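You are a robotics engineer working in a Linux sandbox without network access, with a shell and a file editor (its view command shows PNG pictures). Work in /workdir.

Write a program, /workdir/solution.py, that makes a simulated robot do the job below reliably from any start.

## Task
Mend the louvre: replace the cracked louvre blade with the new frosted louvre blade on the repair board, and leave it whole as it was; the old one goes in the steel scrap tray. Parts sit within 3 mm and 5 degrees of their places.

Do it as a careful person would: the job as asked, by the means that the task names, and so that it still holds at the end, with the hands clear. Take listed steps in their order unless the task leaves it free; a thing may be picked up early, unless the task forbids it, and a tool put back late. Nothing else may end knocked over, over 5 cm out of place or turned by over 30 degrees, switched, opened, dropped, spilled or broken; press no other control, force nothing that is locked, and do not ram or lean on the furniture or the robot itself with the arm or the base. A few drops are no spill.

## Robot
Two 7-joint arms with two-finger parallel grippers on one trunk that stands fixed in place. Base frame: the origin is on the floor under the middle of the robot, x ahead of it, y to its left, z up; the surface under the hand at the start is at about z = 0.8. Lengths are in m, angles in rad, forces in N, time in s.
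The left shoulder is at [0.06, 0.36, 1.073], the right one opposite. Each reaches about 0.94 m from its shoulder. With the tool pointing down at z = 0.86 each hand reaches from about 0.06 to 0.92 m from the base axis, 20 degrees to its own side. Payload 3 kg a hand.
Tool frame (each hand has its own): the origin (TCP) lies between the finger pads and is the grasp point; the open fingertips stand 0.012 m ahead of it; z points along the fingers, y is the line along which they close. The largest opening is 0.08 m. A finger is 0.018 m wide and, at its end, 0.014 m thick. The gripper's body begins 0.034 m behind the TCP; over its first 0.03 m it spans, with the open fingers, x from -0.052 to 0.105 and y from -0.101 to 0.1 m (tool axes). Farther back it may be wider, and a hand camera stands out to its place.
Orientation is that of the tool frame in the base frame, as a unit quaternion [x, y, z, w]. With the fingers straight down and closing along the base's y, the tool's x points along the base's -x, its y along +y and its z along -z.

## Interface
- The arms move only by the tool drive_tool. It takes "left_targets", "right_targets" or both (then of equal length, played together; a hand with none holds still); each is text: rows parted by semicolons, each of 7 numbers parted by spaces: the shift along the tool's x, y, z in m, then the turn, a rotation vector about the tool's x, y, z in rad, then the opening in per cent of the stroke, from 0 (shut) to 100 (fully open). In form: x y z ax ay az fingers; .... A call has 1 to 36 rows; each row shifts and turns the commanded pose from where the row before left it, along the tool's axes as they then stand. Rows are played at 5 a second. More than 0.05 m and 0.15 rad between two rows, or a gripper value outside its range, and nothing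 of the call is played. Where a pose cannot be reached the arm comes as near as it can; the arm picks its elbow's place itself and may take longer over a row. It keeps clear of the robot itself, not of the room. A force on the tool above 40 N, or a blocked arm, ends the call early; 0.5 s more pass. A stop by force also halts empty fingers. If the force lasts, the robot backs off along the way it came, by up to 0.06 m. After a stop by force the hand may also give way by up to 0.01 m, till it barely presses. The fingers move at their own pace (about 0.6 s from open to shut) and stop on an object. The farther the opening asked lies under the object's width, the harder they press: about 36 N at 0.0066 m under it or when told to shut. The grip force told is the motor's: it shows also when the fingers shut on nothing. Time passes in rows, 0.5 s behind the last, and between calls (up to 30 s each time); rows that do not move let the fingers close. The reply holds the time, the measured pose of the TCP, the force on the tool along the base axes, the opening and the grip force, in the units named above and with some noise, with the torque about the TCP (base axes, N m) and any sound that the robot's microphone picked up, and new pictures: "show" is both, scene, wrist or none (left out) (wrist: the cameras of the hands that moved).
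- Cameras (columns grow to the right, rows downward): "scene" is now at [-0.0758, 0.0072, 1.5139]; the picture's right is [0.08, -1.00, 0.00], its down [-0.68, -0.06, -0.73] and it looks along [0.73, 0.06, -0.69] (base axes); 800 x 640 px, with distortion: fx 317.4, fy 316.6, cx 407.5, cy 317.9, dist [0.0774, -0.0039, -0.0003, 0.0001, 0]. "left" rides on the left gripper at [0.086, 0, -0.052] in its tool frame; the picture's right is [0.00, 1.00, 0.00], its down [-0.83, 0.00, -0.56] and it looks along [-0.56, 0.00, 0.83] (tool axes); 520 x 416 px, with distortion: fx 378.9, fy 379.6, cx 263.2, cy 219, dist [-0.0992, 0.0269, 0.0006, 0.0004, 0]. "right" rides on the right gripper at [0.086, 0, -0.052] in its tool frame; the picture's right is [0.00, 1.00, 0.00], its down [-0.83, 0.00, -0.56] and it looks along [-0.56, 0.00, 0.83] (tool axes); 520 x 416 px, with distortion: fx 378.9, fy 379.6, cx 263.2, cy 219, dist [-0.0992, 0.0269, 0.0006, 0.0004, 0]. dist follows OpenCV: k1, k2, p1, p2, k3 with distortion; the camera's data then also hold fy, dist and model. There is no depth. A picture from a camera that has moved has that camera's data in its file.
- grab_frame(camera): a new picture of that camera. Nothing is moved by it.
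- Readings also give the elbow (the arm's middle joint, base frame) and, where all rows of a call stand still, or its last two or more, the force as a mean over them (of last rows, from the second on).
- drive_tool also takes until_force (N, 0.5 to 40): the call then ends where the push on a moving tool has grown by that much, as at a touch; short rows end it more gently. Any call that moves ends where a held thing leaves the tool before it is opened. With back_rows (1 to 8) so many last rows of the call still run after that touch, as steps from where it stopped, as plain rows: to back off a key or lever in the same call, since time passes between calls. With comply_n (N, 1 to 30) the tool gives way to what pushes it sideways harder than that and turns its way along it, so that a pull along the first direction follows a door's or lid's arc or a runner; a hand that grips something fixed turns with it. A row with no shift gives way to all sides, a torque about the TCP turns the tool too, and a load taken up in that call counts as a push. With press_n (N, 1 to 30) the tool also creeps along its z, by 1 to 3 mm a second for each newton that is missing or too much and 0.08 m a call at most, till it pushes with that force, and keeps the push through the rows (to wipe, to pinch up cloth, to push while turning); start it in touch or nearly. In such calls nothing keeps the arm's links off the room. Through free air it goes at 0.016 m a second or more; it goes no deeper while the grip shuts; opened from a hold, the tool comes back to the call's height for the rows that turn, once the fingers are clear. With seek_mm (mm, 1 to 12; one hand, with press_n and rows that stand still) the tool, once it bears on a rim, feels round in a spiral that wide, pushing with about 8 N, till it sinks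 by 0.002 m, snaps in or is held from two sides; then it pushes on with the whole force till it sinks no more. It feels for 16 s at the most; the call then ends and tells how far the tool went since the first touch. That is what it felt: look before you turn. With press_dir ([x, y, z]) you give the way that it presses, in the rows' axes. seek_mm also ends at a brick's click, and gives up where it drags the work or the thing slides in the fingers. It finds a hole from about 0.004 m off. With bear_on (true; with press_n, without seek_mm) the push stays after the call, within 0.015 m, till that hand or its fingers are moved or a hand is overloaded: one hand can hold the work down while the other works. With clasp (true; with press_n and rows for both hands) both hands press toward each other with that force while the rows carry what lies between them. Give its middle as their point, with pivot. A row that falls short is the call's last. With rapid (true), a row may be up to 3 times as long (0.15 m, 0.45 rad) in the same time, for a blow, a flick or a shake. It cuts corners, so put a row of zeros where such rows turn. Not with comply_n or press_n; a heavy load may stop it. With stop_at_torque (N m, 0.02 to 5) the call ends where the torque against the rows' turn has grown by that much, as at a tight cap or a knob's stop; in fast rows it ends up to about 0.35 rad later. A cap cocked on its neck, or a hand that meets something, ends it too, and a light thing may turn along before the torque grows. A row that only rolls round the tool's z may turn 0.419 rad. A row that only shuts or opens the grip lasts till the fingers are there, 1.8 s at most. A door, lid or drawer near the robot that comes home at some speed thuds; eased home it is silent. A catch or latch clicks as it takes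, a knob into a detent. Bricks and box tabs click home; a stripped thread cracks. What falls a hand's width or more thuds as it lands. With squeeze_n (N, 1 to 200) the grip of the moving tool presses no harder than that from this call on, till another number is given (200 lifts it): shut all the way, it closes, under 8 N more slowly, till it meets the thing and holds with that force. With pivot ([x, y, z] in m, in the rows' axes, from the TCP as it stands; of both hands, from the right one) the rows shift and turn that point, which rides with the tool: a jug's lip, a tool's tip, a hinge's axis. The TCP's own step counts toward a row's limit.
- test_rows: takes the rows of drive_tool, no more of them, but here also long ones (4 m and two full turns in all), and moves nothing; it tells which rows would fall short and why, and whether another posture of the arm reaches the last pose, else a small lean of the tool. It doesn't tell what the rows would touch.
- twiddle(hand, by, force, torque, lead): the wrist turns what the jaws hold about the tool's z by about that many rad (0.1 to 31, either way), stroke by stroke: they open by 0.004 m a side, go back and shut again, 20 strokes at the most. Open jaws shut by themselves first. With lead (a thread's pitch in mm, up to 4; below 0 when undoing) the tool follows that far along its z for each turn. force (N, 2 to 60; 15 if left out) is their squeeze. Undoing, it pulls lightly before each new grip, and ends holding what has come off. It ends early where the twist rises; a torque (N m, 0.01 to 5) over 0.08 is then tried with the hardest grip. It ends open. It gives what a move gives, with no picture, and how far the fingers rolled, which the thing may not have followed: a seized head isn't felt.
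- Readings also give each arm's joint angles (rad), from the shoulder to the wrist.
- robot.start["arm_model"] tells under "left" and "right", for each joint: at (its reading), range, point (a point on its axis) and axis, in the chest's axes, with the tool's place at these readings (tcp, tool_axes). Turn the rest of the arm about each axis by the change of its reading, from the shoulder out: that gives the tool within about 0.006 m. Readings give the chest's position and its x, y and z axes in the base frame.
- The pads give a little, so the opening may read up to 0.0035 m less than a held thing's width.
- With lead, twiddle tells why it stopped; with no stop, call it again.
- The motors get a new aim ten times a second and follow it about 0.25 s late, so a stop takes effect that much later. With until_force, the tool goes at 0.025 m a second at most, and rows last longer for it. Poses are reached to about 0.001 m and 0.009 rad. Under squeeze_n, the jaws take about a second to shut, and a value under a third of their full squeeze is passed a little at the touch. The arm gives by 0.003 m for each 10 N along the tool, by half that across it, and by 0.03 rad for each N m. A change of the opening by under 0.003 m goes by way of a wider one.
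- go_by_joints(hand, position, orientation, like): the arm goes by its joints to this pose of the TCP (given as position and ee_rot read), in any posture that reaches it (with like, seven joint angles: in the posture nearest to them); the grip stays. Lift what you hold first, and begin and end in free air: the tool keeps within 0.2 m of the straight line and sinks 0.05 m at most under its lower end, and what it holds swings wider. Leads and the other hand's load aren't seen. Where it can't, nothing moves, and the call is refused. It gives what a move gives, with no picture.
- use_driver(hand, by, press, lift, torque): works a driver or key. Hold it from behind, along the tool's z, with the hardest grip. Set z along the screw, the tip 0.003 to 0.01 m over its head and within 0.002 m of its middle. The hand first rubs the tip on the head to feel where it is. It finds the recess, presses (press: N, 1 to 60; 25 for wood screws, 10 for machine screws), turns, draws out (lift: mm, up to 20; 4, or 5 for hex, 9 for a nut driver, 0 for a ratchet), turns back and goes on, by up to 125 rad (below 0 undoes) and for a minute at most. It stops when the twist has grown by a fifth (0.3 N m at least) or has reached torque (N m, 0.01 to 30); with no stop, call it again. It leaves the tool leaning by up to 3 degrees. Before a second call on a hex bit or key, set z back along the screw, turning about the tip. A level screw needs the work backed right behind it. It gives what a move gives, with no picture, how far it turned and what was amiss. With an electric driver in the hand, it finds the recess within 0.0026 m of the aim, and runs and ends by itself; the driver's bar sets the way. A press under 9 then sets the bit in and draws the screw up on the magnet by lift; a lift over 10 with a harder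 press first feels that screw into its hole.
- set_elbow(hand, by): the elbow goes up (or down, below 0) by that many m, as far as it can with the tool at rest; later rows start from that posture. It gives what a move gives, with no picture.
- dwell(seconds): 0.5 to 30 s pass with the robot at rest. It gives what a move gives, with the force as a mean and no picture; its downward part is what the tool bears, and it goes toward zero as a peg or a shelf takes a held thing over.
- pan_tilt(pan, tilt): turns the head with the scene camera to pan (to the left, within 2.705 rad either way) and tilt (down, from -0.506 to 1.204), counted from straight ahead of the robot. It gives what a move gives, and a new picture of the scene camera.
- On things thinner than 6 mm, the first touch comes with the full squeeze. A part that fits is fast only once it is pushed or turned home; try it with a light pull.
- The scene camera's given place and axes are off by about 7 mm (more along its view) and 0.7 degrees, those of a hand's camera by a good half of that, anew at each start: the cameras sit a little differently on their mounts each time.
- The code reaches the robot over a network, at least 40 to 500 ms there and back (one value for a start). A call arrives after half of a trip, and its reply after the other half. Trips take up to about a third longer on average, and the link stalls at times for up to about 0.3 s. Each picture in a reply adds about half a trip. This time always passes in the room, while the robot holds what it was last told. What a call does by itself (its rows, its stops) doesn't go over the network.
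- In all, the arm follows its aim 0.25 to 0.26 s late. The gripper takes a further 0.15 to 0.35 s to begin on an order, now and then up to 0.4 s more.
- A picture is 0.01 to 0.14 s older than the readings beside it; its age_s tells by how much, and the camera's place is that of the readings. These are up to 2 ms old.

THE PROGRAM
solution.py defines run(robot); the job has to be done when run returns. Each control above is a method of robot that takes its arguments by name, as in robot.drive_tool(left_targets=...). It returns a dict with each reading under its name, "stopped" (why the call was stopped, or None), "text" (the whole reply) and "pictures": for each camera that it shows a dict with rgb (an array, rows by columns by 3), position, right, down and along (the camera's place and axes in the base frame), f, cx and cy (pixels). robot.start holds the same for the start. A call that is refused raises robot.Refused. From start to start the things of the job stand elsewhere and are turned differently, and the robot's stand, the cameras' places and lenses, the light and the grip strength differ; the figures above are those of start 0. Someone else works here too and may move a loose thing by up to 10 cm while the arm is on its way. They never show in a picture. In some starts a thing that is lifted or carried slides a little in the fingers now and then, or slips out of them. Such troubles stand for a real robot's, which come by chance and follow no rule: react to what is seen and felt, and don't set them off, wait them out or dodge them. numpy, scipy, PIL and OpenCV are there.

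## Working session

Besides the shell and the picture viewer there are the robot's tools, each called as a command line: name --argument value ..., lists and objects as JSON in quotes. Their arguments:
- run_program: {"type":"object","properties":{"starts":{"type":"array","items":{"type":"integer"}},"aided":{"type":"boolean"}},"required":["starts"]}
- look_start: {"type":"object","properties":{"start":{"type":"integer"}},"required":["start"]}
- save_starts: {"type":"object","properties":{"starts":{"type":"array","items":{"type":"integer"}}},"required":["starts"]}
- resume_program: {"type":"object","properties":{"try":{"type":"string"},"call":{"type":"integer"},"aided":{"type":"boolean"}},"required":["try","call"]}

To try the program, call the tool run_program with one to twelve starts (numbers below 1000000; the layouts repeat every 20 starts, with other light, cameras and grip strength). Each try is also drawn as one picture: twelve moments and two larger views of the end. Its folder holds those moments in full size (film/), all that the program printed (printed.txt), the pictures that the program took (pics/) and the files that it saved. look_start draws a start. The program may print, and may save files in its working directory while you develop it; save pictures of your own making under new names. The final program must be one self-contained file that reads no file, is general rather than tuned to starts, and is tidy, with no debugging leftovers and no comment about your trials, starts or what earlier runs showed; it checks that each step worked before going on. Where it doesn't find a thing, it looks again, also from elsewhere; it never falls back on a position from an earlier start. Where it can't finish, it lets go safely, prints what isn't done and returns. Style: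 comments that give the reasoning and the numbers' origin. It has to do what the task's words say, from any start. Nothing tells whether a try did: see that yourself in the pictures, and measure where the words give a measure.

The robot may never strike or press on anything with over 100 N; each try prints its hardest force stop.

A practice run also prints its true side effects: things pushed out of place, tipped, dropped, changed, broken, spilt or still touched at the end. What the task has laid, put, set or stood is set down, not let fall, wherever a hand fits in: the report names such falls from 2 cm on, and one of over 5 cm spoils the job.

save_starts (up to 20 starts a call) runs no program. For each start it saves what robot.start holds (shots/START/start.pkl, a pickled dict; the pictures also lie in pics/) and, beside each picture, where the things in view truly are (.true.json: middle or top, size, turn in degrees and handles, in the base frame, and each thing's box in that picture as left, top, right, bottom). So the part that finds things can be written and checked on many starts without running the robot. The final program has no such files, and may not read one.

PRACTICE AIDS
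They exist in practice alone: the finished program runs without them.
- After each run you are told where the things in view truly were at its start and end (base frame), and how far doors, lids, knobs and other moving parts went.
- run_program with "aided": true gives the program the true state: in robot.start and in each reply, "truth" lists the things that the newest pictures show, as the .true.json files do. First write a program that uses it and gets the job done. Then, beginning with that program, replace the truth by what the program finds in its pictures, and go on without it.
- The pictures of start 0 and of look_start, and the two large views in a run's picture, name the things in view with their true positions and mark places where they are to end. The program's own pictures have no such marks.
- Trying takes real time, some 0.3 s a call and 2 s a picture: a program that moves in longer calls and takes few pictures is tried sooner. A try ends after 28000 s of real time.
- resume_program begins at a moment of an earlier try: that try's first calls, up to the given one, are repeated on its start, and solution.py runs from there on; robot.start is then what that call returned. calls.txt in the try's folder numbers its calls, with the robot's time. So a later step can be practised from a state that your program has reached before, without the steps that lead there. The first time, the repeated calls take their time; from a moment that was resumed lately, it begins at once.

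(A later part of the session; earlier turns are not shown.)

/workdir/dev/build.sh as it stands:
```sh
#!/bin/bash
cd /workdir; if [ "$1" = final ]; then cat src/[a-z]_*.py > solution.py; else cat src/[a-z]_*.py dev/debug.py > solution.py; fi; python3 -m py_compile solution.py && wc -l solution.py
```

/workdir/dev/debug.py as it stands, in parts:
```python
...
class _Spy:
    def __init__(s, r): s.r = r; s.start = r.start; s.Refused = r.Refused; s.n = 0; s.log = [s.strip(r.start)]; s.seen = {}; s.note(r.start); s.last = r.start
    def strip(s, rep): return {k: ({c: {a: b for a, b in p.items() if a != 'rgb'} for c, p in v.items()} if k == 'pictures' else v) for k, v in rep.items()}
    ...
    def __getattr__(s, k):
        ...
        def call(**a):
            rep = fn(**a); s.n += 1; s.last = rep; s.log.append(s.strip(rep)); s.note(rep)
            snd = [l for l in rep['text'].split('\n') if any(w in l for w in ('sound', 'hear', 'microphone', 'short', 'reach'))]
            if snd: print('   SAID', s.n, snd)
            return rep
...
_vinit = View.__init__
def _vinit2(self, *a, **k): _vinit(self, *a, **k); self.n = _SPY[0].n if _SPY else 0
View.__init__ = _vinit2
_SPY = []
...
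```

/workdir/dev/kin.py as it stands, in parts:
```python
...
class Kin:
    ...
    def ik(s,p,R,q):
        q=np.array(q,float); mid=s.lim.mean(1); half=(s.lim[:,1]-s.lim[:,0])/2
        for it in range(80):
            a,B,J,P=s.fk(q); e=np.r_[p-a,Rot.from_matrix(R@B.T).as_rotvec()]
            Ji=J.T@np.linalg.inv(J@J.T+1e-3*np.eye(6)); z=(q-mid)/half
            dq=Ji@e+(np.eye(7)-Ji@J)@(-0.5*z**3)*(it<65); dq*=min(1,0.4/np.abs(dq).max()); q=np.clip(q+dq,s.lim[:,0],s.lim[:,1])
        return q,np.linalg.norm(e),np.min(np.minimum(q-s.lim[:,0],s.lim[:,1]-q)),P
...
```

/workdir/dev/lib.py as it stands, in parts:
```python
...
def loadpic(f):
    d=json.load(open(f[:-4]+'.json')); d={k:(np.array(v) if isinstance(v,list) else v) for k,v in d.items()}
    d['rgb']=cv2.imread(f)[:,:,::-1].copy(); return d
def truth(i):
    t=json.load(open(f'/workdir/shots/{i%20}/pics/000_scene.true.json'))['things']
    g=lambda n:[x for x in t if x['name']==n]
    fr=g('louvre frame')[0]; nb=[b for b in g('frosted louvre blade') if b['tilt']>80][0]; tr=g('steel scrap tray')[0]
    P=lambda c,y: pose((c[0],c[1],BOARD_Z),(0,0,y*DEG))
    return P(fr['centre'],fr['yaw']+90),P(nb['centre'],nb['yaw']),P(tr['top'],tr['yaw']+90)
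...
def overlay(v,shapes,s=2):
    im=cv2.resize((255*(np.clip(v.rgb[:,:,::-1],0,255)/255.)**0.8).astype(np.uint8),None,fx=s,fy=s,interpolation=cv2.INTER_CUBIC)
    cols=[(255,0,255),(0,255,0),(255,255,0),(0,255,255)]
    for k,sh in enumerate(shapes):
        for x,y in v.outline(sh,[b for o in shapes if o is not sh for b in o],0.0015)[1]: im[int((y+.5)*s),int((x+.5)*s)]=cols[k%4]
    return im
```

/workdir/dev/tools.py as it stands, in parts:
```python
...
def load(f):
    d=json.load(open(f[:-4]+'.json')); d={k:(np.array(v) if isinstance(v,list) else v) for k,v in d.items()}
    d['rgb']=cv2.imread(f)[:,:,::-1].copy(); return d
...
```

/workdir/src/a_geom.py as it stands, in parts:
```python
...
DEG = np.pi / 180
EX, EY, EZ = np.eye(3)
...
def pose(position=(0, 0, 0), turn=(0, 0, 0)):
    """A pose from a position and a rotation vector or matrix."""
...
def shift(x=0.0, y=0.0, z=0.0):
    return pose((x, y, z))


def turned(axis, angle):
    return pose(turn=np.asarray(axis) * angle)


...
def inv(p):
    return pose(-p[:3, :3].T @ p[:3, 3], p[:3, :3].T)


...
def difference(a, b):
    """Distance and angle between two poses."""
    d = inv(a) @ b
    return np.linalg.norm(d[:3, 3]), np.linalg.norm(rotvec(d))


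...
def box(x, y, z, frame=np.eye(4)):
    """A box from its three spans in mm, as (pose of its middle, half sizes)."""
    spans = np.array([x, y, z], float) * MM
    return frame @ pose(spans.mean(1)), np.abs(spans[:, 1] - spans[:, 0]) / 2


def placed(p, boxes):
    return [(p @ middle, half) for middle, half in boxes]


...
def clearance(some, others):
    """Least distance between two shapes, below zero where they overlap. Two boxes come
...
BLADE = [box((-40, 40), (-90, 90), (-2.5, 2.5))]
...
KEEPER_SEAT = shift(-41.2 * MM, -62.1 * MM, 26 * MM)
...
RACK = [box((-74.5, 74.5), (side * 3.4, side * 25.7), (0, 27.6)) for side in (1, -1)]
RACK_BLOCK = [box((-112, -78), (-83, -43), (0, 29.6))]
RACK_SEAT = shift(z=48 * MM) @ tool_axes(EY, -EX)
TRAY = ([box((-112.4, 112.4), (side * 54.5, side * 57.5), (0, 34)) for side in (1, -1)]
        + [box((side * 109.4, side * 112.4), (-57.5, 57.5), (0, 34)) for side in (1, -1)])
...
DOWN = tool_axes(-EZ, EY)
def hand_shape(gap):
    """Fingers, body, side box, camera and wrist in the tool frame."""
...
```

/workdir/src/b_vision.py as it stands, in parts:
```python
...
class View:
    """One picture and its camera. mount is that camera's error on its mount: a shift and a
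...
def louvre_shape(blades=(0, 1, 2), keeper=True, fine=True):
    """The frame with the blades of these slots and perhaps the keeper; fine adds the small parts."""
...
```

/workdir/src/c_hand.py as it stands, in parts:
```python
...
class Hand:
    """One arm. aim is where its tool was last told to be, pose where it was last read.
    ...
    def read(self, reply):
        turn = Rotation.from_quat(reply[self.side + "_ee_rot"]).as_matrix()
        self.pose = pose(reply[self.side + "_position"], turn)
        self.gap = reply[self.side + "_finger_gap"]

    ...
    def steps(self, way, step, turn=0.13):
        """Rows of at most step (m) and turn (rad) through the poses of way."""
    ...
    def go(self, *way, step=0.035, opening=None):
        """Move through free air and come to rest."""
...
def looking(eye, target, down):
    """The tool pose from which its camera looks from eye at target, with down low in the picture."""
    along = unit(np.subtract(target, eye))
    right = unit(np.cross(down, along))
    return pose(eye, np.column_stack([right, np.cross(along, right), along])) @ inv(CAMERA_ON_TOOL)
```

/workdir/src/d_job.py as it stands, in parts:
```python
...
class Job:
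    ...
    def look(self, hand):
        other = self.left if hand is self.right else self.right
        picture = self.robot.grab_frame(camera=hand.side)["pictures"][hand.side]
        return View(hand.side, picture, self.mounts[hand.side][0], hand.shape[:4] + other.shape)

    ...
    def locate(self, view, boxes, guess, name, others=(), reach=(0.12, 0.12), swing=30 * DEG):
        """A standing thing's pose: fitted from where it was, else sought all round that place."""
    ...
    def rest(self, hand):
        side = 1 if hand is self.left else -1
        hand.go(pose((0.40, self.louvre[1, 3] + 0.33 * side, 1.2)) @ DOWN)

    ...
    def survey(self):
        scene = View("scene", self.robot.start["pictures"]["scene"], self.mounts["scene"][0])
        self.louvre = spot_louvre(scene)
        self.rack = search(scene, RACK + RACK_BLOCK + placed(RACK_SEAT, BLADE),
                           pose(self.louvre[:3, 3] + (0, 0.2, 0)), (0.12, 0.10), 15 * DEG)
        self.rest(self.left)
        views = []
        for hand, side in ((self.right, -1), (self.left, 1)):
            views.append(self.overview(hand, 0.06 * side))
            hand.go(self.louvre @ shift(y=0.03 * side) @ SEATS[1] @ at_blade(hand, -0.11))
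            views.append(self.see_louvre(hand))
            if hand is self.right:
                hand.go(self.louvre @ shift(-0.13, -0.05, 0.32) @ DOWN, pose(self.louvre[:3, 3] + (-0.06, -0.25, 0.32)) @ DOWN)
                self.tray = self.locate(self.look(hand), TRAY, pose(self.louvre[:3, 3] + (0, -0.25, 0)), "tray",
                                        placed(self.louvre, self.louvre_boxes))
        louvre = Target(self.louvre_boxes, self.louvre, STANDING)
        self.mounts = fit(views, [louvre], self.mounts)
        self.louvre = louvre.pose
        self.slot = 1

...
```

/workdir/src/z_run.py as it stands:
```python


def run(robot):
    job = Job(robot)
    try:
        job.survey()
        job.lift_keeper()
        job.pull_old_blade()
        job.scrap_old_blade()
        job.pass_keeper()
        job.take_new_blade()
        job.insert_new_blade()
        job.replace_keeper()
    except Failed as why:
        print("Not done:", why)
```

run_program --starts '[0]' --aided true

```text
start 0: the program ran to its end; ended at 40 s after 16 calls; force stops 0; side effects: none; picture: runs/007_start0/film.png
truly, at the start (base frame, m): louvre frame middle [0.575, 0.14, 0.933], turned -97.0 degrees; frosted louvre blade middle [0.575, 0.14, 0.874], turned -97.0 degrees; frosted louvre blade middle [0.541, 0.33, 0.857], turned -1.0 degrees; frosted louvre blade middle [0.575, 0.14, 0.986], turned -97.0 degrees; red keeper bar middle [0.546, 0.081, 0.956], turned -97.0 degrees; cracked louvre blade middle [0.575, 0.14, 0.93], turned -97.0 degrees; steel scrap tray top [0.533, -0.09, 0.813], turned -91.0 degrees; top square of the stack middle [0.775, 0.365, 0.973], turned -89.0 degrees; stacked glass square middle [0.777, 0.365, 0.968],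 turned -90.0 degrees; stacked glass square middle [0.774, 0.367, 0.963], turned -90.0 degrees; stacked glass square middle [0.774, 0.366, 0.958], turned -90.0 degrees; stacked glass square middle [0.774, 0.364, 0.953], turned -89.0 degrees; stacked glass square middle [0.774, 0.365, 0.948], turned -89.0 degrees; stacked glass square middle [0.774, 0.365, 0.943], turned -89.0 degrees; stacked glass square middle [0.772, 0.365, 0.938], turned -89.0 degrees; stacked glass square middle [0.773, 0.365, 0.933], turned -89.0 degrees
truly, at the end (base frame, m): louvre frame middle [0.575, 0.14, 0.933], turned -97.0 degrees; frosted louvre blade middle [0.575, 0.14, 0.874], turned -97.0 degrees; frosted louvre blade middle [0.541, 0.33, 0.857], turned -1.0 degrees; frosted louvre blade middle [0.575, 0.14, 0.986], turned -97.0 degrees; red keeper bar middle [0.546, 0.081, 0.956], turned -97.0 degrees; cracked louvre blade middle [0.575, 0.14, 0.93], turned -97.0 degrees; steel scrap tray top [0.533, -0.09, 0.813], turned -91.0 degrees; repair board middle [0.537, 0.115, 0.819], turned -91.0 degrees; steel scrap tray middle [0.533, -0.09, 0.826], turned -91.0 degrees; leaflet middle [0.818, 0.073, 0.933], turned -90.0 degrees; second square of the single glass strip middle [0.511, -0.299, 0.802], turned -91.0 degrees; third square of the single glass strip middle [0.62, -0.301, 0.802], turned -91.0 degrees; first square of the single glass strip middle [0.402, -0.297, 0.802], turned -91.0 degrees; top square of the stack middle [0.775, 0.365, 0.973], turned -89.0 degrees; stacked glass square middle [0.777, 0.365, 0.968], turned -90.0 degrees; stacked glass square middle [0.774, 0.367, 0.963], turned -90.0 degrees
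.7  0.  -1.  -2.9 -1.6 -0.8] F [0.0, 0.5, -0.1] gap 0.0801 q [ 0.8  0.2  0.3  2.1 -1.3  1.   0.5] 
   fit survey:608 ['r5'] 22 at [575.85 139.35 809.  ] -7.69 moved [ 0.5  0.8 -0.   0.1 -0.1  3. ] sup [0.76] 0.3s
#6 t19.1 survey:610 r rows 22 at [ 513.4 -111.  1125.6] err [ 2.4 -0.3  3.4 -4.   0.  -4. ] F [0.8, -0.3, 0.1] gap 0.0801 q [ 0.4 -0.1  0.1  2.1  0.   1.2  0.5] 
   fit survey:611 ['r7'] 4 at [ 578.45 -105.9   809.  ] -2.22 moved [  2.6   4.8  -0.   -0.    0.  -38.8] sup [0.07] 0.1s
   fit survey:611 ['r7'] 4 at [551.35 -94.5  809.02] -1.32 moved [-5.8 -1.   0.  -0.   0.  -2.2] sup [0.57] 0.1s
#8 t23.2 survey:606 l rows 10 at [ 471.5  208.9 1132.6] err [ 1.4  0.3 -0.5 -2.2  2.2 -2.7] F [-0.3, 0.1, 0.2] gap 0.0801 q [ 0.1 -0.4  0.2  2.4  0.2  1.1  0.1] 
   fit survey:606 ['l9'] 22 at [576.44 138.06 808.99] -7.84 moved [ 0.8 -1.2 -0.   0.1 -0.1 -2.6] sup [0.82] 0.4s
#10 t28.6 survey:607 l rows 15 at [ 458.6  184.6 1014.2] err [ 0.1 -1.6  0.9 -0.9 -1.3 -1.8] F [-0.2, -0.2, 0.4] gap 0.0801 q [ 0.4 -0.4 -0.   2.7 -2.3  0.2  0.8] 
   fit survey:608 ['l11'] 22 at [575.17 138.02 808.99] -7.85 moved [-1.3 -0.2 -0.   0.1 -0.1 -0.2] sup [0.82] 0.3s
   fit survey:614 ['r3', 'r5', 'l9', 'l11'] 22 at [575.29 140.61 808.43] -7.62 moved [-0.2  2.6 -0.6  0.7  0.2  4. ] sup [0.8, 0.76, 0.8, 0.81] 1.3s
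   mounts {'left': (array([ 1.48, -0.18, -2.49,  2.96, -2.98, -7.34]), array([0.17, 0.19, 0.12, 0.67, 0.64, 0.98])), 'right': (array([0.83, 0.78, 0.32, 2.35, 8.28, 0.17]), array([0.15, 0.18, 0.12, 0.66, 0.57, 1.  ]))}
#12 t35.1 lift_keeper:623 l rows 18 at [ 525.8   84.2 1106.1] err [  0.3  -0.1  -0.7  25.6 -19.5  27.2] F [-7.2, 10.8, 0.8] gap 0.04 q [ 0.6 -0.1 -0.   2.1  0.   1.1  0.4] 
   fit lift_keeper:624 ['l13'] 22 at [575.43 141.2  808.3 ] -7.73 moved [ 0.1  0.6 -0.1 -0.3 -0.7 -1.9] sup [0.78] 0.4s
#14 t37.0 lift_keeper:625 l rows 2 at [ 526.5   85.6 1095.7] err [ -0.4   0.6  -2.5  37.5 -15.7  11.3] F [-2.3, 9.5, 2.9] gap 0.04 q [ 0.6 -0.1 -0.   2.1  0.   1.1  0.4] 
#15 t38.2 lift_keeper:626 l rows 2 at [ 526.8   87.2 1094.3] err [ -0.5   2.2  -1.1  17.8 -10.4   1.2] F [-4.8, 11.7, 6.1] gap 0.04 q [ 0.6 -0.  -0.   2.1  0.   1.1  0.4] 
#16 t39.4 lift_keeper:627 l rows 13 at [ 526.7   86.2 1093.7] err [ -0.5   1.2 -38.5  25.8 -10.9   1.2] F [0.1, 0.9, -0.4] gap 0.04 q [ 0.6 -0.  -0.   2.1  0.   1.1  0.4] stopped in row 2 (left hand): the force on the tool changed by as much as was asked (hand on the other arm); t
Not done: the hand met something above the keeper
```

```bash
cd /workdir; ls runs/007_start0 runs/007_start0/pics; cat > dev/show.py <<'E'
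# show.py run [call numbers...] : overlays of the last fit on each picture
from lib import *
import os
run=glob.glob(f'/workdir/runs/{int(sys.argv[1]):03d}_*')[0]
log,fits=pickle.load(open(run+'/log.pkl','rb'))
want=[a for a in sys.argv[2:] if not a.startswith('-')]
opt={a[1]:a[2:] for a in sys.argv[2:] if a.startswith('-')}
s=float(opt.get('s',1.2)); cols=int(opt.get('c',3))
ims=[]
for f in sorted(glob.glob(run+'/pics/*.png')):
    n,cam=os.path.basename(f)[:-4].split('_'); n=int(n)
    if (want and str(n) not in want) or (not want and n==0): continue
    use=[(v,F) for F in fits for v in F[0] if v[0]==n and v[1]==cam]
    if use and 'r' not in opt:
        v,F=use[-1]; V=View(cam,loadpic(f),v[2],list(v[3])+list(F[2])); im=overlay(V,[placed(t[3],t[0]) for t in F[1]],s)
    else: im=overlay(View(cam,loadpic(f),np.zeros(6)),[],s)
    im=cv2.resize(im,(int(520*s),int(416*s)),interpolation=cv2.INTER_AREA)
    cv2.putText(im,f'{n} {cam}',(4,16),0,0.6,(0,255,255),2); ims.append(im)
cols=min(cols,len(ims))
while len(ims)%cols: ims.append(ims[0]*0)
cv2.imwrite('/workdir/v/m.png',np.vstack([np.hstack(ims[i:i+cols]) for i in range(0,len(ims),cols)]))
E
cd dev; python3 show.py 7; head -12 ../runs/007_start0/printed.txt
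```

```text
runs/007_start0:
calls.txt
film
film.png
log.pkl
pics
printed.txt
solution.py

runs/007_start0/pics:
000_left.json
000_left.png
000_right.json
000_right.png
000_scene.json
000_scene.png
004_right.json
004_right.png
007_right.json
007_right.png
010_right.json
010_right.png
012_left.json
012_left.png
015_left.json
015_left.png
018_left.json
018_left.png
   TRUTH louvre frame [575. 140. -97.]
   TRUTH steel scrap tray [533. -90. -91.]
#1 t4.4 survey:603 l rows 7 at [ 401.7  478.  1200.2] err [-1.7 -1.  -0.2  0.  -2.   0. ] F [-0.3, 0.6, 0.7] gap 0.0801 q [-0.1 -0.6 -0.2  2.3 -0.1  1.4 -0.2] 
   TRUTH repair board [537. 115. -91.]
#2 t7.2 survey:606 r rows 10 at [ 460.   113.6 1130.3] err [ 2.1 -0.2  1.8  1.9  1.1 -2.4] F [0.1, 0.3, -0.3] gap 0.0801 q [ 0.6  0.1  0.3  1.8 -0.   1.1  1.1] 
   fit survey:606 ['r3'] 22 at [579.05 152.21 809.  ] -8.97 moved [-2.1  2.9 -0.  -0.2  0.1  7. ] sup [0.31] 0.3s
   fit survey:606 ['r3'] 22 at [575.29 138.64 809.  ] -7.86 moved [-0.4 -1.1 -0.  -0.1  0.   5.5] sup [0.77] 0.3s
#4 t13.2 survey:607 r rows 16 at [ 448.7  126.6 1016.6] err [-0.7  0.  -1.  -2.9 -1.6 -0.8] F [0.0, 0.5, -0.1] gap 0.0801 q [ 0.8  0.2  0.3  2.1 -1.3  1.   0.5] 
   fit survey:608 ['r5'] 22 at [575.85 139.35 809.  ] -7.69 moved [ 0.5  0.8 -0.   0.1 -0.1  3. ] sup [0.76] 0.3s
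#6 t19.1 survey:610 r rows 22 at [ 513.4 -111.  1125.6] err [ 2.4 -0.3  3.4 -4.   0.  -4. ] F [0.8, -0.3, 0.1] gap 0.0801 q [ 0.4 -0.1  0.1  2.1  0.   1.2  0.5] 
   fit survey:611 ['r7'] 4 at [ 578.45 -105.9   809.  ] -2.22 moved [  2.6   4.8  -0.   -0.    0.  -38.8] sup [0.07] 0.1s
   fit survey:611 ['r7'] 4 at [551.35 -94.5  809.02] -1.32 moved [-5.8 -1.   0.  -0.   0.  -2.2] sup [0.57] 0.1s
```

View /workdir/v/m.png

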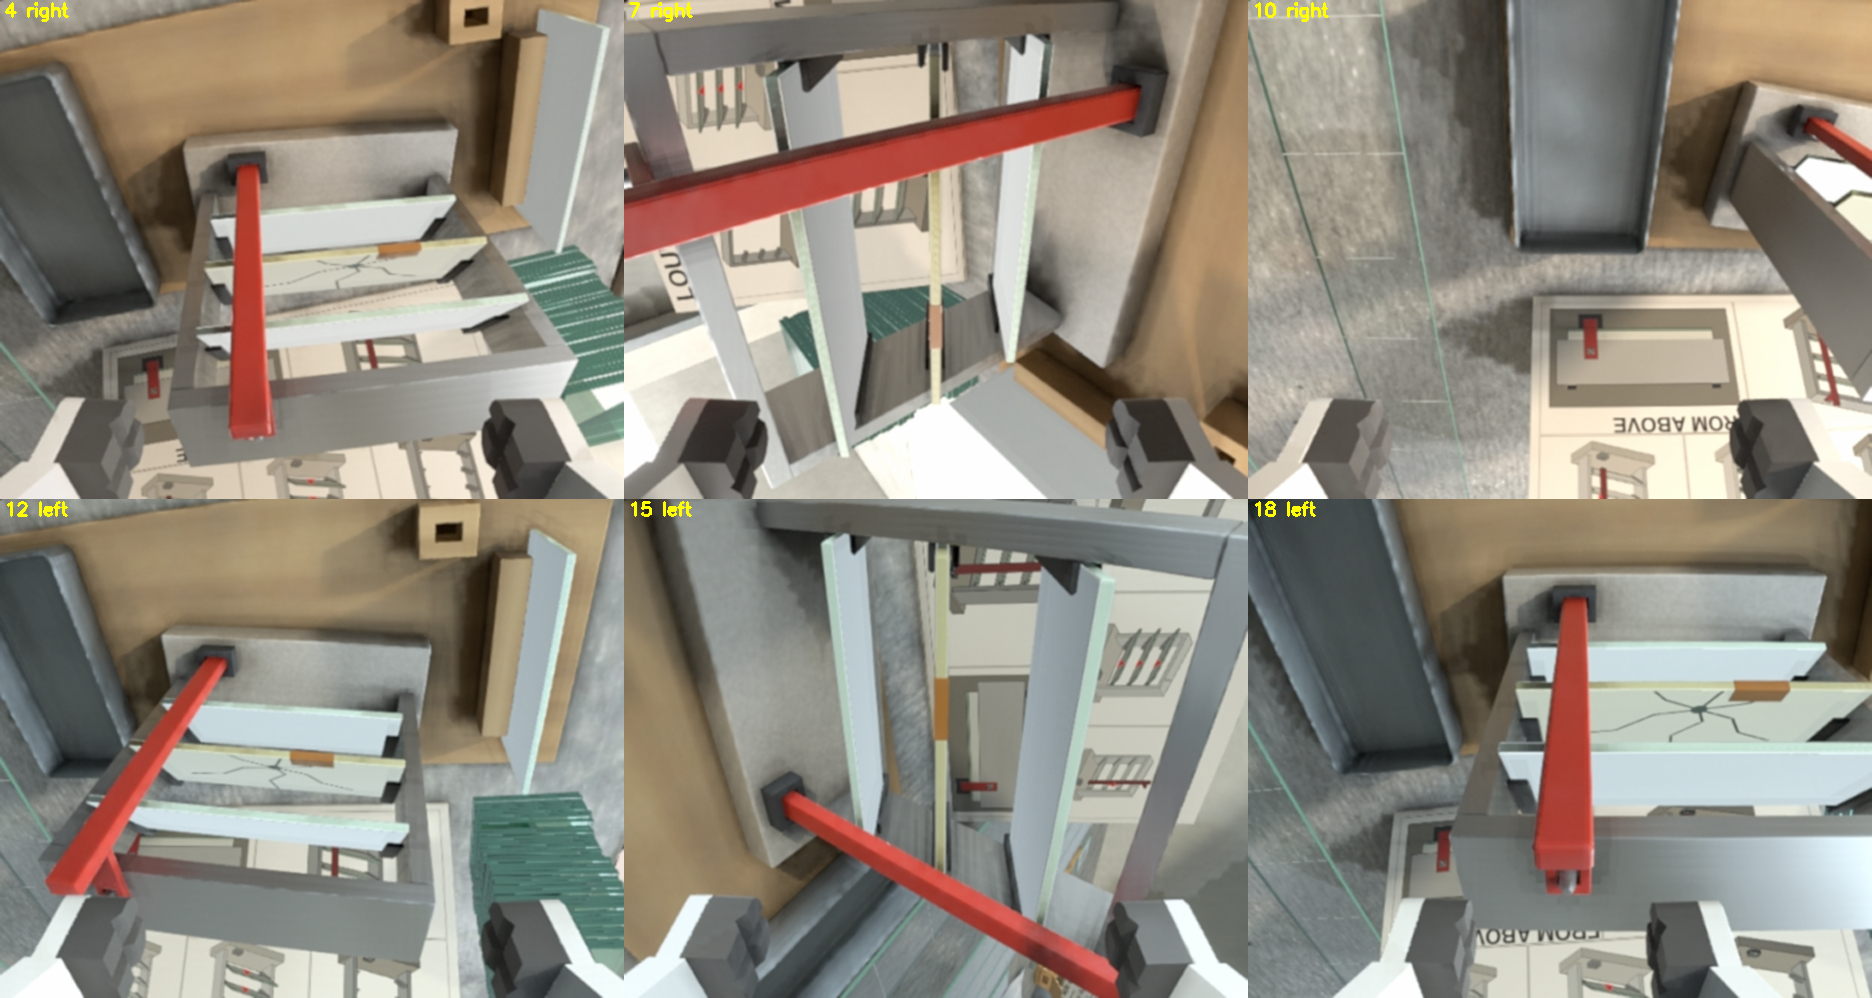

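```bash
cd /workdir; python3 - <<'E'
p='src/d_job.py'; s=open(p).read()
s=s.replace('''                hand.go(self.louvre @ shift(-0.13, -0.05, 0.32) @ DOWN, pose(self.louvre[:3, 3] + (-0.06, -0.25, 0.32)) @ DOWN)
                self.tray = self.locate(self.look(hand), TRAY, pose(self.louvre[:3, 3] + (0, -0.25, 0)), "tray",
                                        placed(self.louvre, self.louvre_boxes))
''','''                self.tray = pose(self.louvre[:3, 3] + (0, -0.24, 0))
                hand.go(self.louvre @ shift(-0.13, -0.05, 0.32) @ DOWN, self.tray @ looking((-0.15, -0.02, 0.42), (0, 0, 0), EX))
                self.tray = self.locate(self.look(hand), TRAY, self.tray, "tray", placed(self.louvre, self.louvre_boxes))
                self.rest(hand)
''')
s=s.replace("0.33 * side, 1.2","0.36 * side, 1.2")
open(p,'w').write(s)
p='dev/debug.py'; s=open(p).read()
s=s.replace("rep = fn(**a); s.n += 1;","rep = fn(**a); s.n += 1; s.pics += len(rep['pictures']);").replace("s.n = 0;","s.n = 0; s.pics = 0;").replace("self.n = _SPY[0].n if","self.n = _SPY[0].pics if")
open(p,'w').write(s)
p='dev/show.py'; s=open(p).read()
s=s.replace("""for f in sorted(glob.glob(run+'/pics/*.png')):
    n,cam=os.path.basename(f)[:-4].split('_'); n=int(n)
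""","""for k,f in enumerate(sorted(glob.glob(run+'/pics/*.png'))):
    cam=os.path.basename(f)[:-4].split('_')[1]; n=max(0,k-2)
""")
open(p,'w').write(s)
E
cat > dev/dry.py <<'E'
# dry run of the motions on true layouts, printing small clearances
from lib import *
import lib, kin
exec(open('/workdir/src/z_run.py').read(),lib.__dict__)
class R:
    class Refused(Exception): pass
    def __init__(s,i): s.start=pickle.load(open(f'/workdir/shots/{i}/start.pkl','rb'))
def where():
    f=sys._getframe(2); n=[]
    while f:
        if isinstance(f.f_locals.get('self'),lib.Job): n.append(f'{f.f_code.co_name}:{f.f_lineno}')
        f=f.f_back
    return n[-1]
def segd(a,b,c,d):
    t=np.linspace(0,1,12)[:,None]; return np.linalg.norm((a+t*(b-a))[:,None]-(c+t*(d-c))[None],axis=2).min()
def fast(some,others):
    A=[b for b in some if any(np.linalg.norm(b[0][:3,3]-o[0][:3,3])<np.linalg.norm(b[1])+np.linalg.norm(o[1])+0.03 for o in others)]
    B=[o for o in others if any(np.linalg.norm(b[0][:3,3]-o[0][:3,3])<np.linalg.norm(b[1])+np.linalg.norm(o[1])+0.03 for b in A)]
    return clearance(A,B) if A and B else 1
res={}
for i in [int(a) for a in sys.argv[1:]] or range(20):
    fr,rk,tr=truth(i); robot=R(i); J=[None]; Q={}; K={n:kin.Kin(robot.start,n) for n in('left','right')}
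    P={}
    for n in K: Q[n]=K[n].at.copy(); P[n]=K[n].fk(Q[n])[3]
    def play(h,steps,**o):
        j=J[0]; oth=j.left if h is j.right else j.right; w=where()
        def rec(k,v,lim):
            if v<lim: d=res.setdefault((w,h.side[0],k),{}); d[i]=min(d.get(i,9),v)
        prev=h.aim
        for k,(g,op) in enumerate(steps):
            big=difference(prev,g)[0]>0.008 or difference(prev,g)[1]>0.05 or k==len(steps)-1
            if not big: continue
            prev=g
            gap=max(op,h.width if h.load else 0); sh=placed(g,hand_shape(gap)); ld=placed(g@h.grip,h.load)
            lou=placed(fr,louvre_shape(j.blades,j.keeper_in,False)); rack=placed(rk,RACK+RACK_BLOCK+(placed(RACK_SEAT,BLADE) if not J[1] else [])); tray=placed(tr,TRAY)
            bench=[box((-300,300),(-400,400),(-20,0),fr)]
            rec('body-louvre',fast(sh[4:],lou),0.008); rec('body-rest',fast(sh[4:],rack+tray+bench),0.010)
            rec('fing',fast(sh[:4],lou+rack+tray),0.004)
            if ld: rec('load',fast(ld,lou+rack+tray),0.008); rec('load-hand',fast(ld,oth.shape+placed(oth.held,oth.load)),0.015)
            rec('hands',fast(sh,oth.shape),0.03)
            if oth.load: rec('hand-oload',fast(sh,placed(oth.held,oth.load)),0.015)
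            q,e,m,Pn=K[h.side].ik(g[:3,3],g[:3,:3],Q[h.side]); Q[h.side]=q; P[h.side]=Pn
            rec('ik',-e,-0.003)
            a,b=P['left'],P['right']
            rec('arms',min(segd(a[x],a[y],b[u],b[v]) for x,y in((3,4),(4,6)) for u,v in((3,4),(4,6)))-0.15,0.02)
        h.aim,h.opening=steps[-1]; h.pose=h.aim; h.gap=max(h.opening,h.width if h.load else 0)
    def take(h,shape,place,width):
        h.load,h.grip,h.width=shape,inv(h.pose)@place,width; h.gap=width
        if h.side=='left' and shape is lib.BLADE: J[1]=True
        return True
    lib.Hand.play=play; lib.Hand.take=take
    lib.spot_louvre=lambda v:fr; lib.search=lambda *a,**k:rk; lib.fit=lambda v,t,m,*a,**k:m
    lib.Job.look=lambda s,h:None
    lib.Job.locate=lambda s,v,b,g,name,*a,**k:{'louvre':fr,'tray':tr,'rack':rk}[name]
    if hasattr(lib,'DRY'): pass
    init=lib.Job.__dict__.get('_i',lib.Job.__init__); lib.Job._i=init
    def ini(s,r): init(s,r); J[:]=[s,False]
    lib.Job.__init__=ini
    exec(open('/workdir/dev/dry_patch.py').read())
    lib.run(robot)
for k,d in res.items(): print(k,{i:round(v*1e3) for i,v in d.items()})
E
touch dev/dry_patch.py; cd dev; time python3 dry.py 0 2 10 14 15 17
```

```text
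('lift_keeper:630', 'l', 'fing') {0: -7, 2: -7, 10: -7, 14: -8, 15: -8, 17: -7}
('lift_keeper:634', 'l', 'load') {0: -1, 2: -1, 10: -1, 14: -1, 15: -1, 17: -1}
('lift_keeper:635', 'l', 'load') {0: 1}
('pull_old_blade:640', 'r', 'hands') {0: 8, 2: 8, 10: 8, 14: 8, 15: 8, 17: 8}
('pull_old_blade:645', 'r', 'body-louvre') {0: 3, 2: 3, 10: 3, 14: 3, 15: 3, 17: 3}
('pull_old_blade:646', 'r', 'body-louvre') {0: 3, 2: 3, 10: 3, 14: 3, 15: 3, 17: 3}
('pull_old_blade:646', 'r', 'fing') {0: -3, 2: -3, 10: -3, 14: -3, 15: -3, 17: -3}
('pull_old_blade:647', 'r', 'body-louvre') {0: 5, 2: 5, 10: 5, 14: 5, 15: 5, 17: 5}
('pull_old_blade:647', 'r', 'fing') {0: -3, 2: -3, 10: -3, 14: -3, 15: -3, 17: -3}
('pull_old_blade:648', 'r', 'body-louvre') {0: 8, 2: 8, 10: 8, 14: 8, 15: 8, 17: 8}
('pull_old_blade:648', 'r', 'fing') {0: 4, 2: 4, 10: 4, 14: 4, 15: 4, 17: 4}
('pull_old_blade:652', 'r', 'load') {0: 2, 2: 2, 10: 2, 14: 2, 15: 2, 17: 2}
('scrap_old_blade:660', 'r', 'load') {0: 3, 2: -5, 10: -5, 15: 5, 17: -6}
('scrap_old_blade:665', 'r', 'load') {0: 3, 2: 3, 10: 3, 14: 3, 15: 3, 17: 3}
('scrap_old_blade:666', 'r', 'load') {0: 3, 2: 3, 10: 3, 14: 3, 15: 3, 17: 3}
('scrap_old_blade:673', 'r', 'fing') {0: -8, 2: -8, 10: -8, 14: -8, 15: -8, 17: -8}
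('scrap_old_blade:674', 'r', 'fing') {0: -3, 2: -3, 10: -3, 14: -3, 15: -1, 17: -1}
('pass_keeper:692', 'l', 'load') {0: 1}
('pass_keeper:692', 'l', 'hands') {0: -4, 2: 20, 10: 12, 14: -9, 15: -21}
('pass_keeper:694', 'r', 'hands') {0: -2, 2: -7, 10: -15, 14: 4, 15: -8, 17: -9}
('pass_keeper:696', 'r', 'hand-oload') {0: 12, 2: 12, 10: 12, 14: 12, 15: 12, 17: 12}
('pass_keeper:697', 'r', 'hand-oload') {0: 12, 2: 12, 10: 12, 14: 13, 15: 12, 17: 13}
('pass_keeper:698', 'r', 'hand-oload') {0: 10, 2: 10, 10: 10, 14: 10, 15: 10, 17: 10}
('pass_keeper:699', 'r', 'hand-oload') {0: -7, 2: -7, 10: -7, 14: -7, 15: -7, 17: -7}
('pass_keeper:702', 'l', 'hand-oload') {0: 12, 2: 12, 10: 12, 14: 12, 15: 12, 17: 12}
('pass_keeper:703', 'l', 'hand-oload') {0: 12, 2: 12, 10: 12, 14: 12, 15: 12, 17: 12}
('pass_keeper:704', 'r', 'load-hand') {0: 10, 2: 10, 10: 10, 14: 10, 15: 10, 17: 10}
('take_new_blade:734', 'l', 'fing') {0: -3, 2: -2, 10: -3, 14: -3, 15: -2, 17: -3}
('take_new_blade:735', 'l', 'fing') {0: -3, 2: -3, 10: -3, 14: -3, 15: -2, 17: -3}
('take_new_blade:739', 'l', 'fing') {0: -3, 2: -2, 10: -3, 14: -3, 15: -2, 17: -3}
('take_new_blade:742', 'l', 'load') {0: 1, 2: 1, 10: 1, 14: 1, 15: 1, 17: 1}
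('insert_new_blade:751', 'l', 'load-hand') {0: 5, 2: 5, 10: 5, 14: 5, 15: 5, 17: 5}
('insert_new_blade:751', 'l', 'hands') {0: 27, 14: 17, 15: 22}
('insert_new_blade:751', 'l', 'arms') {0: 2, 14: -35}
('insert_new_blade:752', 'r', 'arms') {0: -8, 14: 7}
('insert_new_blade:755', 'l', 'load') {0: 7, 2: 7, 10: 7, 14: 7, 15: 7, 17: 7}
('insert_new_blade:755', 'l', 'arms') {0: 7}
('insert_new_blade:756', 'l', 'load') {0: 7, 2: 7, 10: 7, 14: 7, 15: 7, 17: 7}
('insert_new_blade:756', 'l', 'arms') {0: 7}
('insert_new_blade:758', 'l', 'load') {0: 2, 2: 2, 10: 2, 14: 2, 15: 2, 17: 2}
('insert_new_blade:758', 'l', 'arms') {0: -12}
('insert_new_blade:758', 'l', 'body-louvre') {0: 5, 2: 5, 10: 5, 14: 5, 15: 5, 17: 5}
('insert_new_blade:761', 'l', 'body-louvre') {0: 5, 2: 5, 10: 5, 14: 5, 15: 5, 17: 5}
('insert_new_blade:761', 'l', 'arms') {0: -12}
('insert_new_blade:762', 'l', 'arms') {0: -10}
('insert_new_blade:764', 'l', 'arms') {0: -4}
('insert_new_blade:765', 'l', 'arms') {0: -11}
('insert_new_blade:766', 'l', 'arms') {0: -7}
('replace_keeper:776', 'l', 'arms') {0: 7}
('replace_keeper:781', 'r', 'load') {0: 2, 2: 2, 10: 2, 14: 2, 15: 2, 17: 2}
('replace_keeper:782', 'r', 'load') {0: 2, 2: 2, 10: 2, 14: 2, 15: 2, 17: 2}
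('replace_keeper:783', 'r', 'load') {0: -5, 2: -5, 10: -5, 14: -5, 15: -5, 17: -5}
('pass_keeper:694', 'r', 'ik') {2: -38, 10: -300, 15: -121}
('take_new_blade:735', 'l', 'ik') {2: -40, 10: -76}
('take_new_blade:736', 'l', 'ik') {2: -40, 10: -76}
('take_new_blade:743', 'l', 'ik') {2: -44, 10: -104, 15: -202}
('insert_new_blade:751', 'l', 'ik') {2: -133, 10: -98, 15: -231}
('insert_new_blade:751', 'l', 'load') {2: -1, 14: 1, 15: -4}
('insert_new_blade:752', 'r', 'ik') {2: -34, 10: -505, 15: -135}
('pass_keeper:694', 'r', 'arms') {10: 11, 14: 18, 15: 12}
('pass_keeper:704', 'r', 'ik') {10: -280}
('take_new_blade:709', 'l', 'ik') {10: -40}
('take_new_blade:730', 'l', 'ik') {10: -44}
('take_new_blade:737', 'l', 'ik') {10: -43}
('replace_keeper:778', 'r', 'ik') {10: -706, 15: -48}
('replace_keeper:781', 'r', 'ik') {10: -741}
('replace_keeper:782', 'r', 'ik') {10: -741}
('replace_keeper:783', 'r', 'ik') {10: -783}
('replace_keeper:787', 'r', 'ik') {10: -783}
('replace_keeper:789', 'r', 'ik') {10: -755}
('replace_keeper:793', 'r', 'ik') {10: -587, 15: -62}
('replace_keeper:794', 'r', 'ik') {10: -493, 15: -76}
('pass_keeper:692', 'l', 'arms') {14: 17, 15: 19}
('insert_new_blade:752', 'r', 'hands') {14: 24, 15: 29}
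real	3m56.843s
user	3m55.804s
sys	0m0.257s
```

```bash
cd /workdir/dev; cat > t6.py <<'E'
from lib import *
import kin
st=pickle.load(open('../shots/0/start.pkl','rb'))
K={n:kin.Kin(st,n) for n in('left','right')}
print(K['right'].lim.T); print(K['right'].pt); print(K['right'].at, K['right'].tcp)
rng=np.random.default_rng(0)
def glob_ik(n,g,N=14):
    out=[]
    for k in range(N):
        q0=K[n].at.copy() if k==0 else rng.uniform(K[n].lim[:,0],K[n].lim[:,1])*0.7+0.3*K[n].lim.mean(1)
        q,e,m,P=K[n].ik(g[:3,3],g[:3,:3],q0)
        if e<2e-3: out.append((m,q,P[3]))
    return sorted(out,key=lambda r:-r[0])
if __name__=='__main__':
  for i in (10,15,2,18,13,0):
    fr,rk,tr=truth(i)
    for pitch in (30,45):
        g=fr@KEEPER_SEAT@shift(-0.003,0,0.077)@turned(EY,-(90-pitch)*DEG)@DOWN
        r=glob_ik('right',g); print(i,pitch,len(r))
        for m,q,el in r[:3]: print('    ',round(m,2),q,'elbow',el)
E
python3 t6.py
```

```text
[[-2.86 -1.73 -2.86  0.1  -2.86 -0.58 -3.65]
 [ 2.86  1.73  2.86  3.04  2.86  3.12  2.08]]
[[ 0.06 -0.36  1.07]
 [ 0.06 -0.36  1.07]
 [ 0.1  -0.35  1.39]
 [ 0.17 -0.32  1.38]
 [ 0.54 -0.18  1.41]
 [ 0.54 -0.18  1.41]
 [ 0.62 -0.15  1.3 ]]
[ 0.28  0.12  0.08  1.58 -0.01  1.44  0.37] [ 0.62 -0.15  1.2 ]
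10 30 7
     0.17 [-0.03 -1.33  1.89  2.87  0.84  0.42  1.15] elbow [-0.25 -0.27  1.12]
     0.17 [-0.03 -1.33  1.89  2.87  0.84  0.42  1.15] elbow [-0.25 -0.27  1.12]
     0.17 [-0.03 -1.33  1.89  2.87  0.84  0.42  1.15] elbow [-0.25 -0.27  1.12]
10 45 7
     0.17 [-0.09 -1.14  1.74  2.86  0.95  0.44  0.88] elbow [-0.22 -0.25  1.19]
     0.17 [-0.09 -1.14  1.74  2.86  0.95  0.44  0.88] elbow [-0.22 -0.25  1.19]
     0.17 [-0.09 -1.14  1.74  2.86  0.95  0.44  0.88] elbow [-0.22 -0.25  1.19]
15 30 8
     0.47 [-0.39 -1.24  2.01  2.57  1.68  0.01  0.08] elbow [-0.2  -0.17  1.14]
     0.47 [-0.39 -1.24  2.01  2.57  1.68  0.01  0.08] elbow [-0.2  -0.17  1.14]
     0.47 [-0.39 -1.24  2.01  2.57  1.68  0.01  0.08] elbow [-0.2  -0.17  1.14]
15 45 7
     0.42 [-0.4  -1.02  1.88  2.61  1.43  0.17  0.1 ] elbow [-0.17 -0.18  1.22]
     0.42 [-0.4  -1.02  1.88  2.61  1.43  0.17  0.1 ] elbow [-0.17 -0.18  1.22]
     0.42 [-0.4  -1.02  1.88  2.61  1.43  0.16  0.11] elbow [-0.17 -0.18  1.22]
2 30 11
     0.49 [-0.58 -1.22  2.    2.55  1.38 -0.    0.35] elbow [-0.16 -0.13  1.15]
     0.49 [-0.58 -1.22  2.    2.55  1.38 -0.    0.35] elbow [-0.16 -0.13  1.15]
     0.49 [-0.58 -1.22  2.    2.55  1.38 -0.    0.35] elbow [-0.16 -0.13  1.15]
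2 45 8
     0.48 [-0.59 -1.04  1.88  2.55  1.3   0.19  0.23] elbow [-0.13 -0.14  1.21]
     0.48 [-0.59 -1.04  1.88  2.55  1.3   0.19  0.23] elbow [-0.13 -0.14  1.21]
     0.48 [-0.59 -1.04  1.88  2.55  1.3   0.19  0.23] elbow [-0.13 -0.14  1.21]
18 30 4
     0.22 [-0.12 -1.34  1.86  2.82  0.74  0.49  1.23] elbow [-0.24 -0.25  1.12]
     0.22 [-0.12 -1.34  1.86  2.82  0.74  0.49  1.23] elbow [-0.24 -0.25  1.12]
     0.22 [-0.12 -1.34  1.86  2.82  0.74  0.49  1.23] elbow [-0.24 -0.25  1.12]
18 45 8
     0.22 [-0.17 -1.16  1.73  2.82  0.87  0.51  0.98] elbow [-0.22 -0.23  1.19]
     0.22 [-0.17 -1.16  1.73  2.82  0.87  0.51  0.98] elbow [-0.22 -0.23  1.19]
     0.22 [-0.17 -1.16  1.73  2.82  0.87  0.51  0.98] elbow [-0.22 -0.23  1.19]
13 30 4
     0.16 [-0.62 -0.82  2.16  2.73  2.2  -0.41 -0.32] elbow [-0.11 -0.15  1.25]
     0.16 [-0.62 -0.82  2.16  2.73  2.2  -0.41 -0.32] elbow [-0.11 -0.15  1.25]
     0.02 [ 0.77 -0.29  0.26  3.01 -1.57  0.91 -3.63] elbow [ 0.03 -0.36  1.4 ]
13 45 0
0 30 3
     0.41 [ 2.12  1.32 -1.23  2.15  0.66  0.16  0.94] elbow [-0.04 -0.05  1.13]
     0.36 [-1.   -1.37  1.9   2.13  0.79  0.2   0.85] elbow [-0.04 -0.05  1.11]
     0.36 [-1.   -1.37  1.9   2.13  0.79  0.2   0.85] elbow [-0.04 -0.05  1.11]
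0 45 8
     0.79 [ 1.97  0.92 -1.13  2.15  0.28  0.21  1.03] elbow [ 0.02 -0.08  1.24]
     0.7 [ 2.02  1.03 -1.17  2.13  0.59  0.26  0.8 ] elbow [ 0.   -0.07  1.21]
     0.7 [ 2.02  1.03 -1.17  2.13  0.59  0.26  0.8 ] elbow [ 0.   -0.07  1.21]
```

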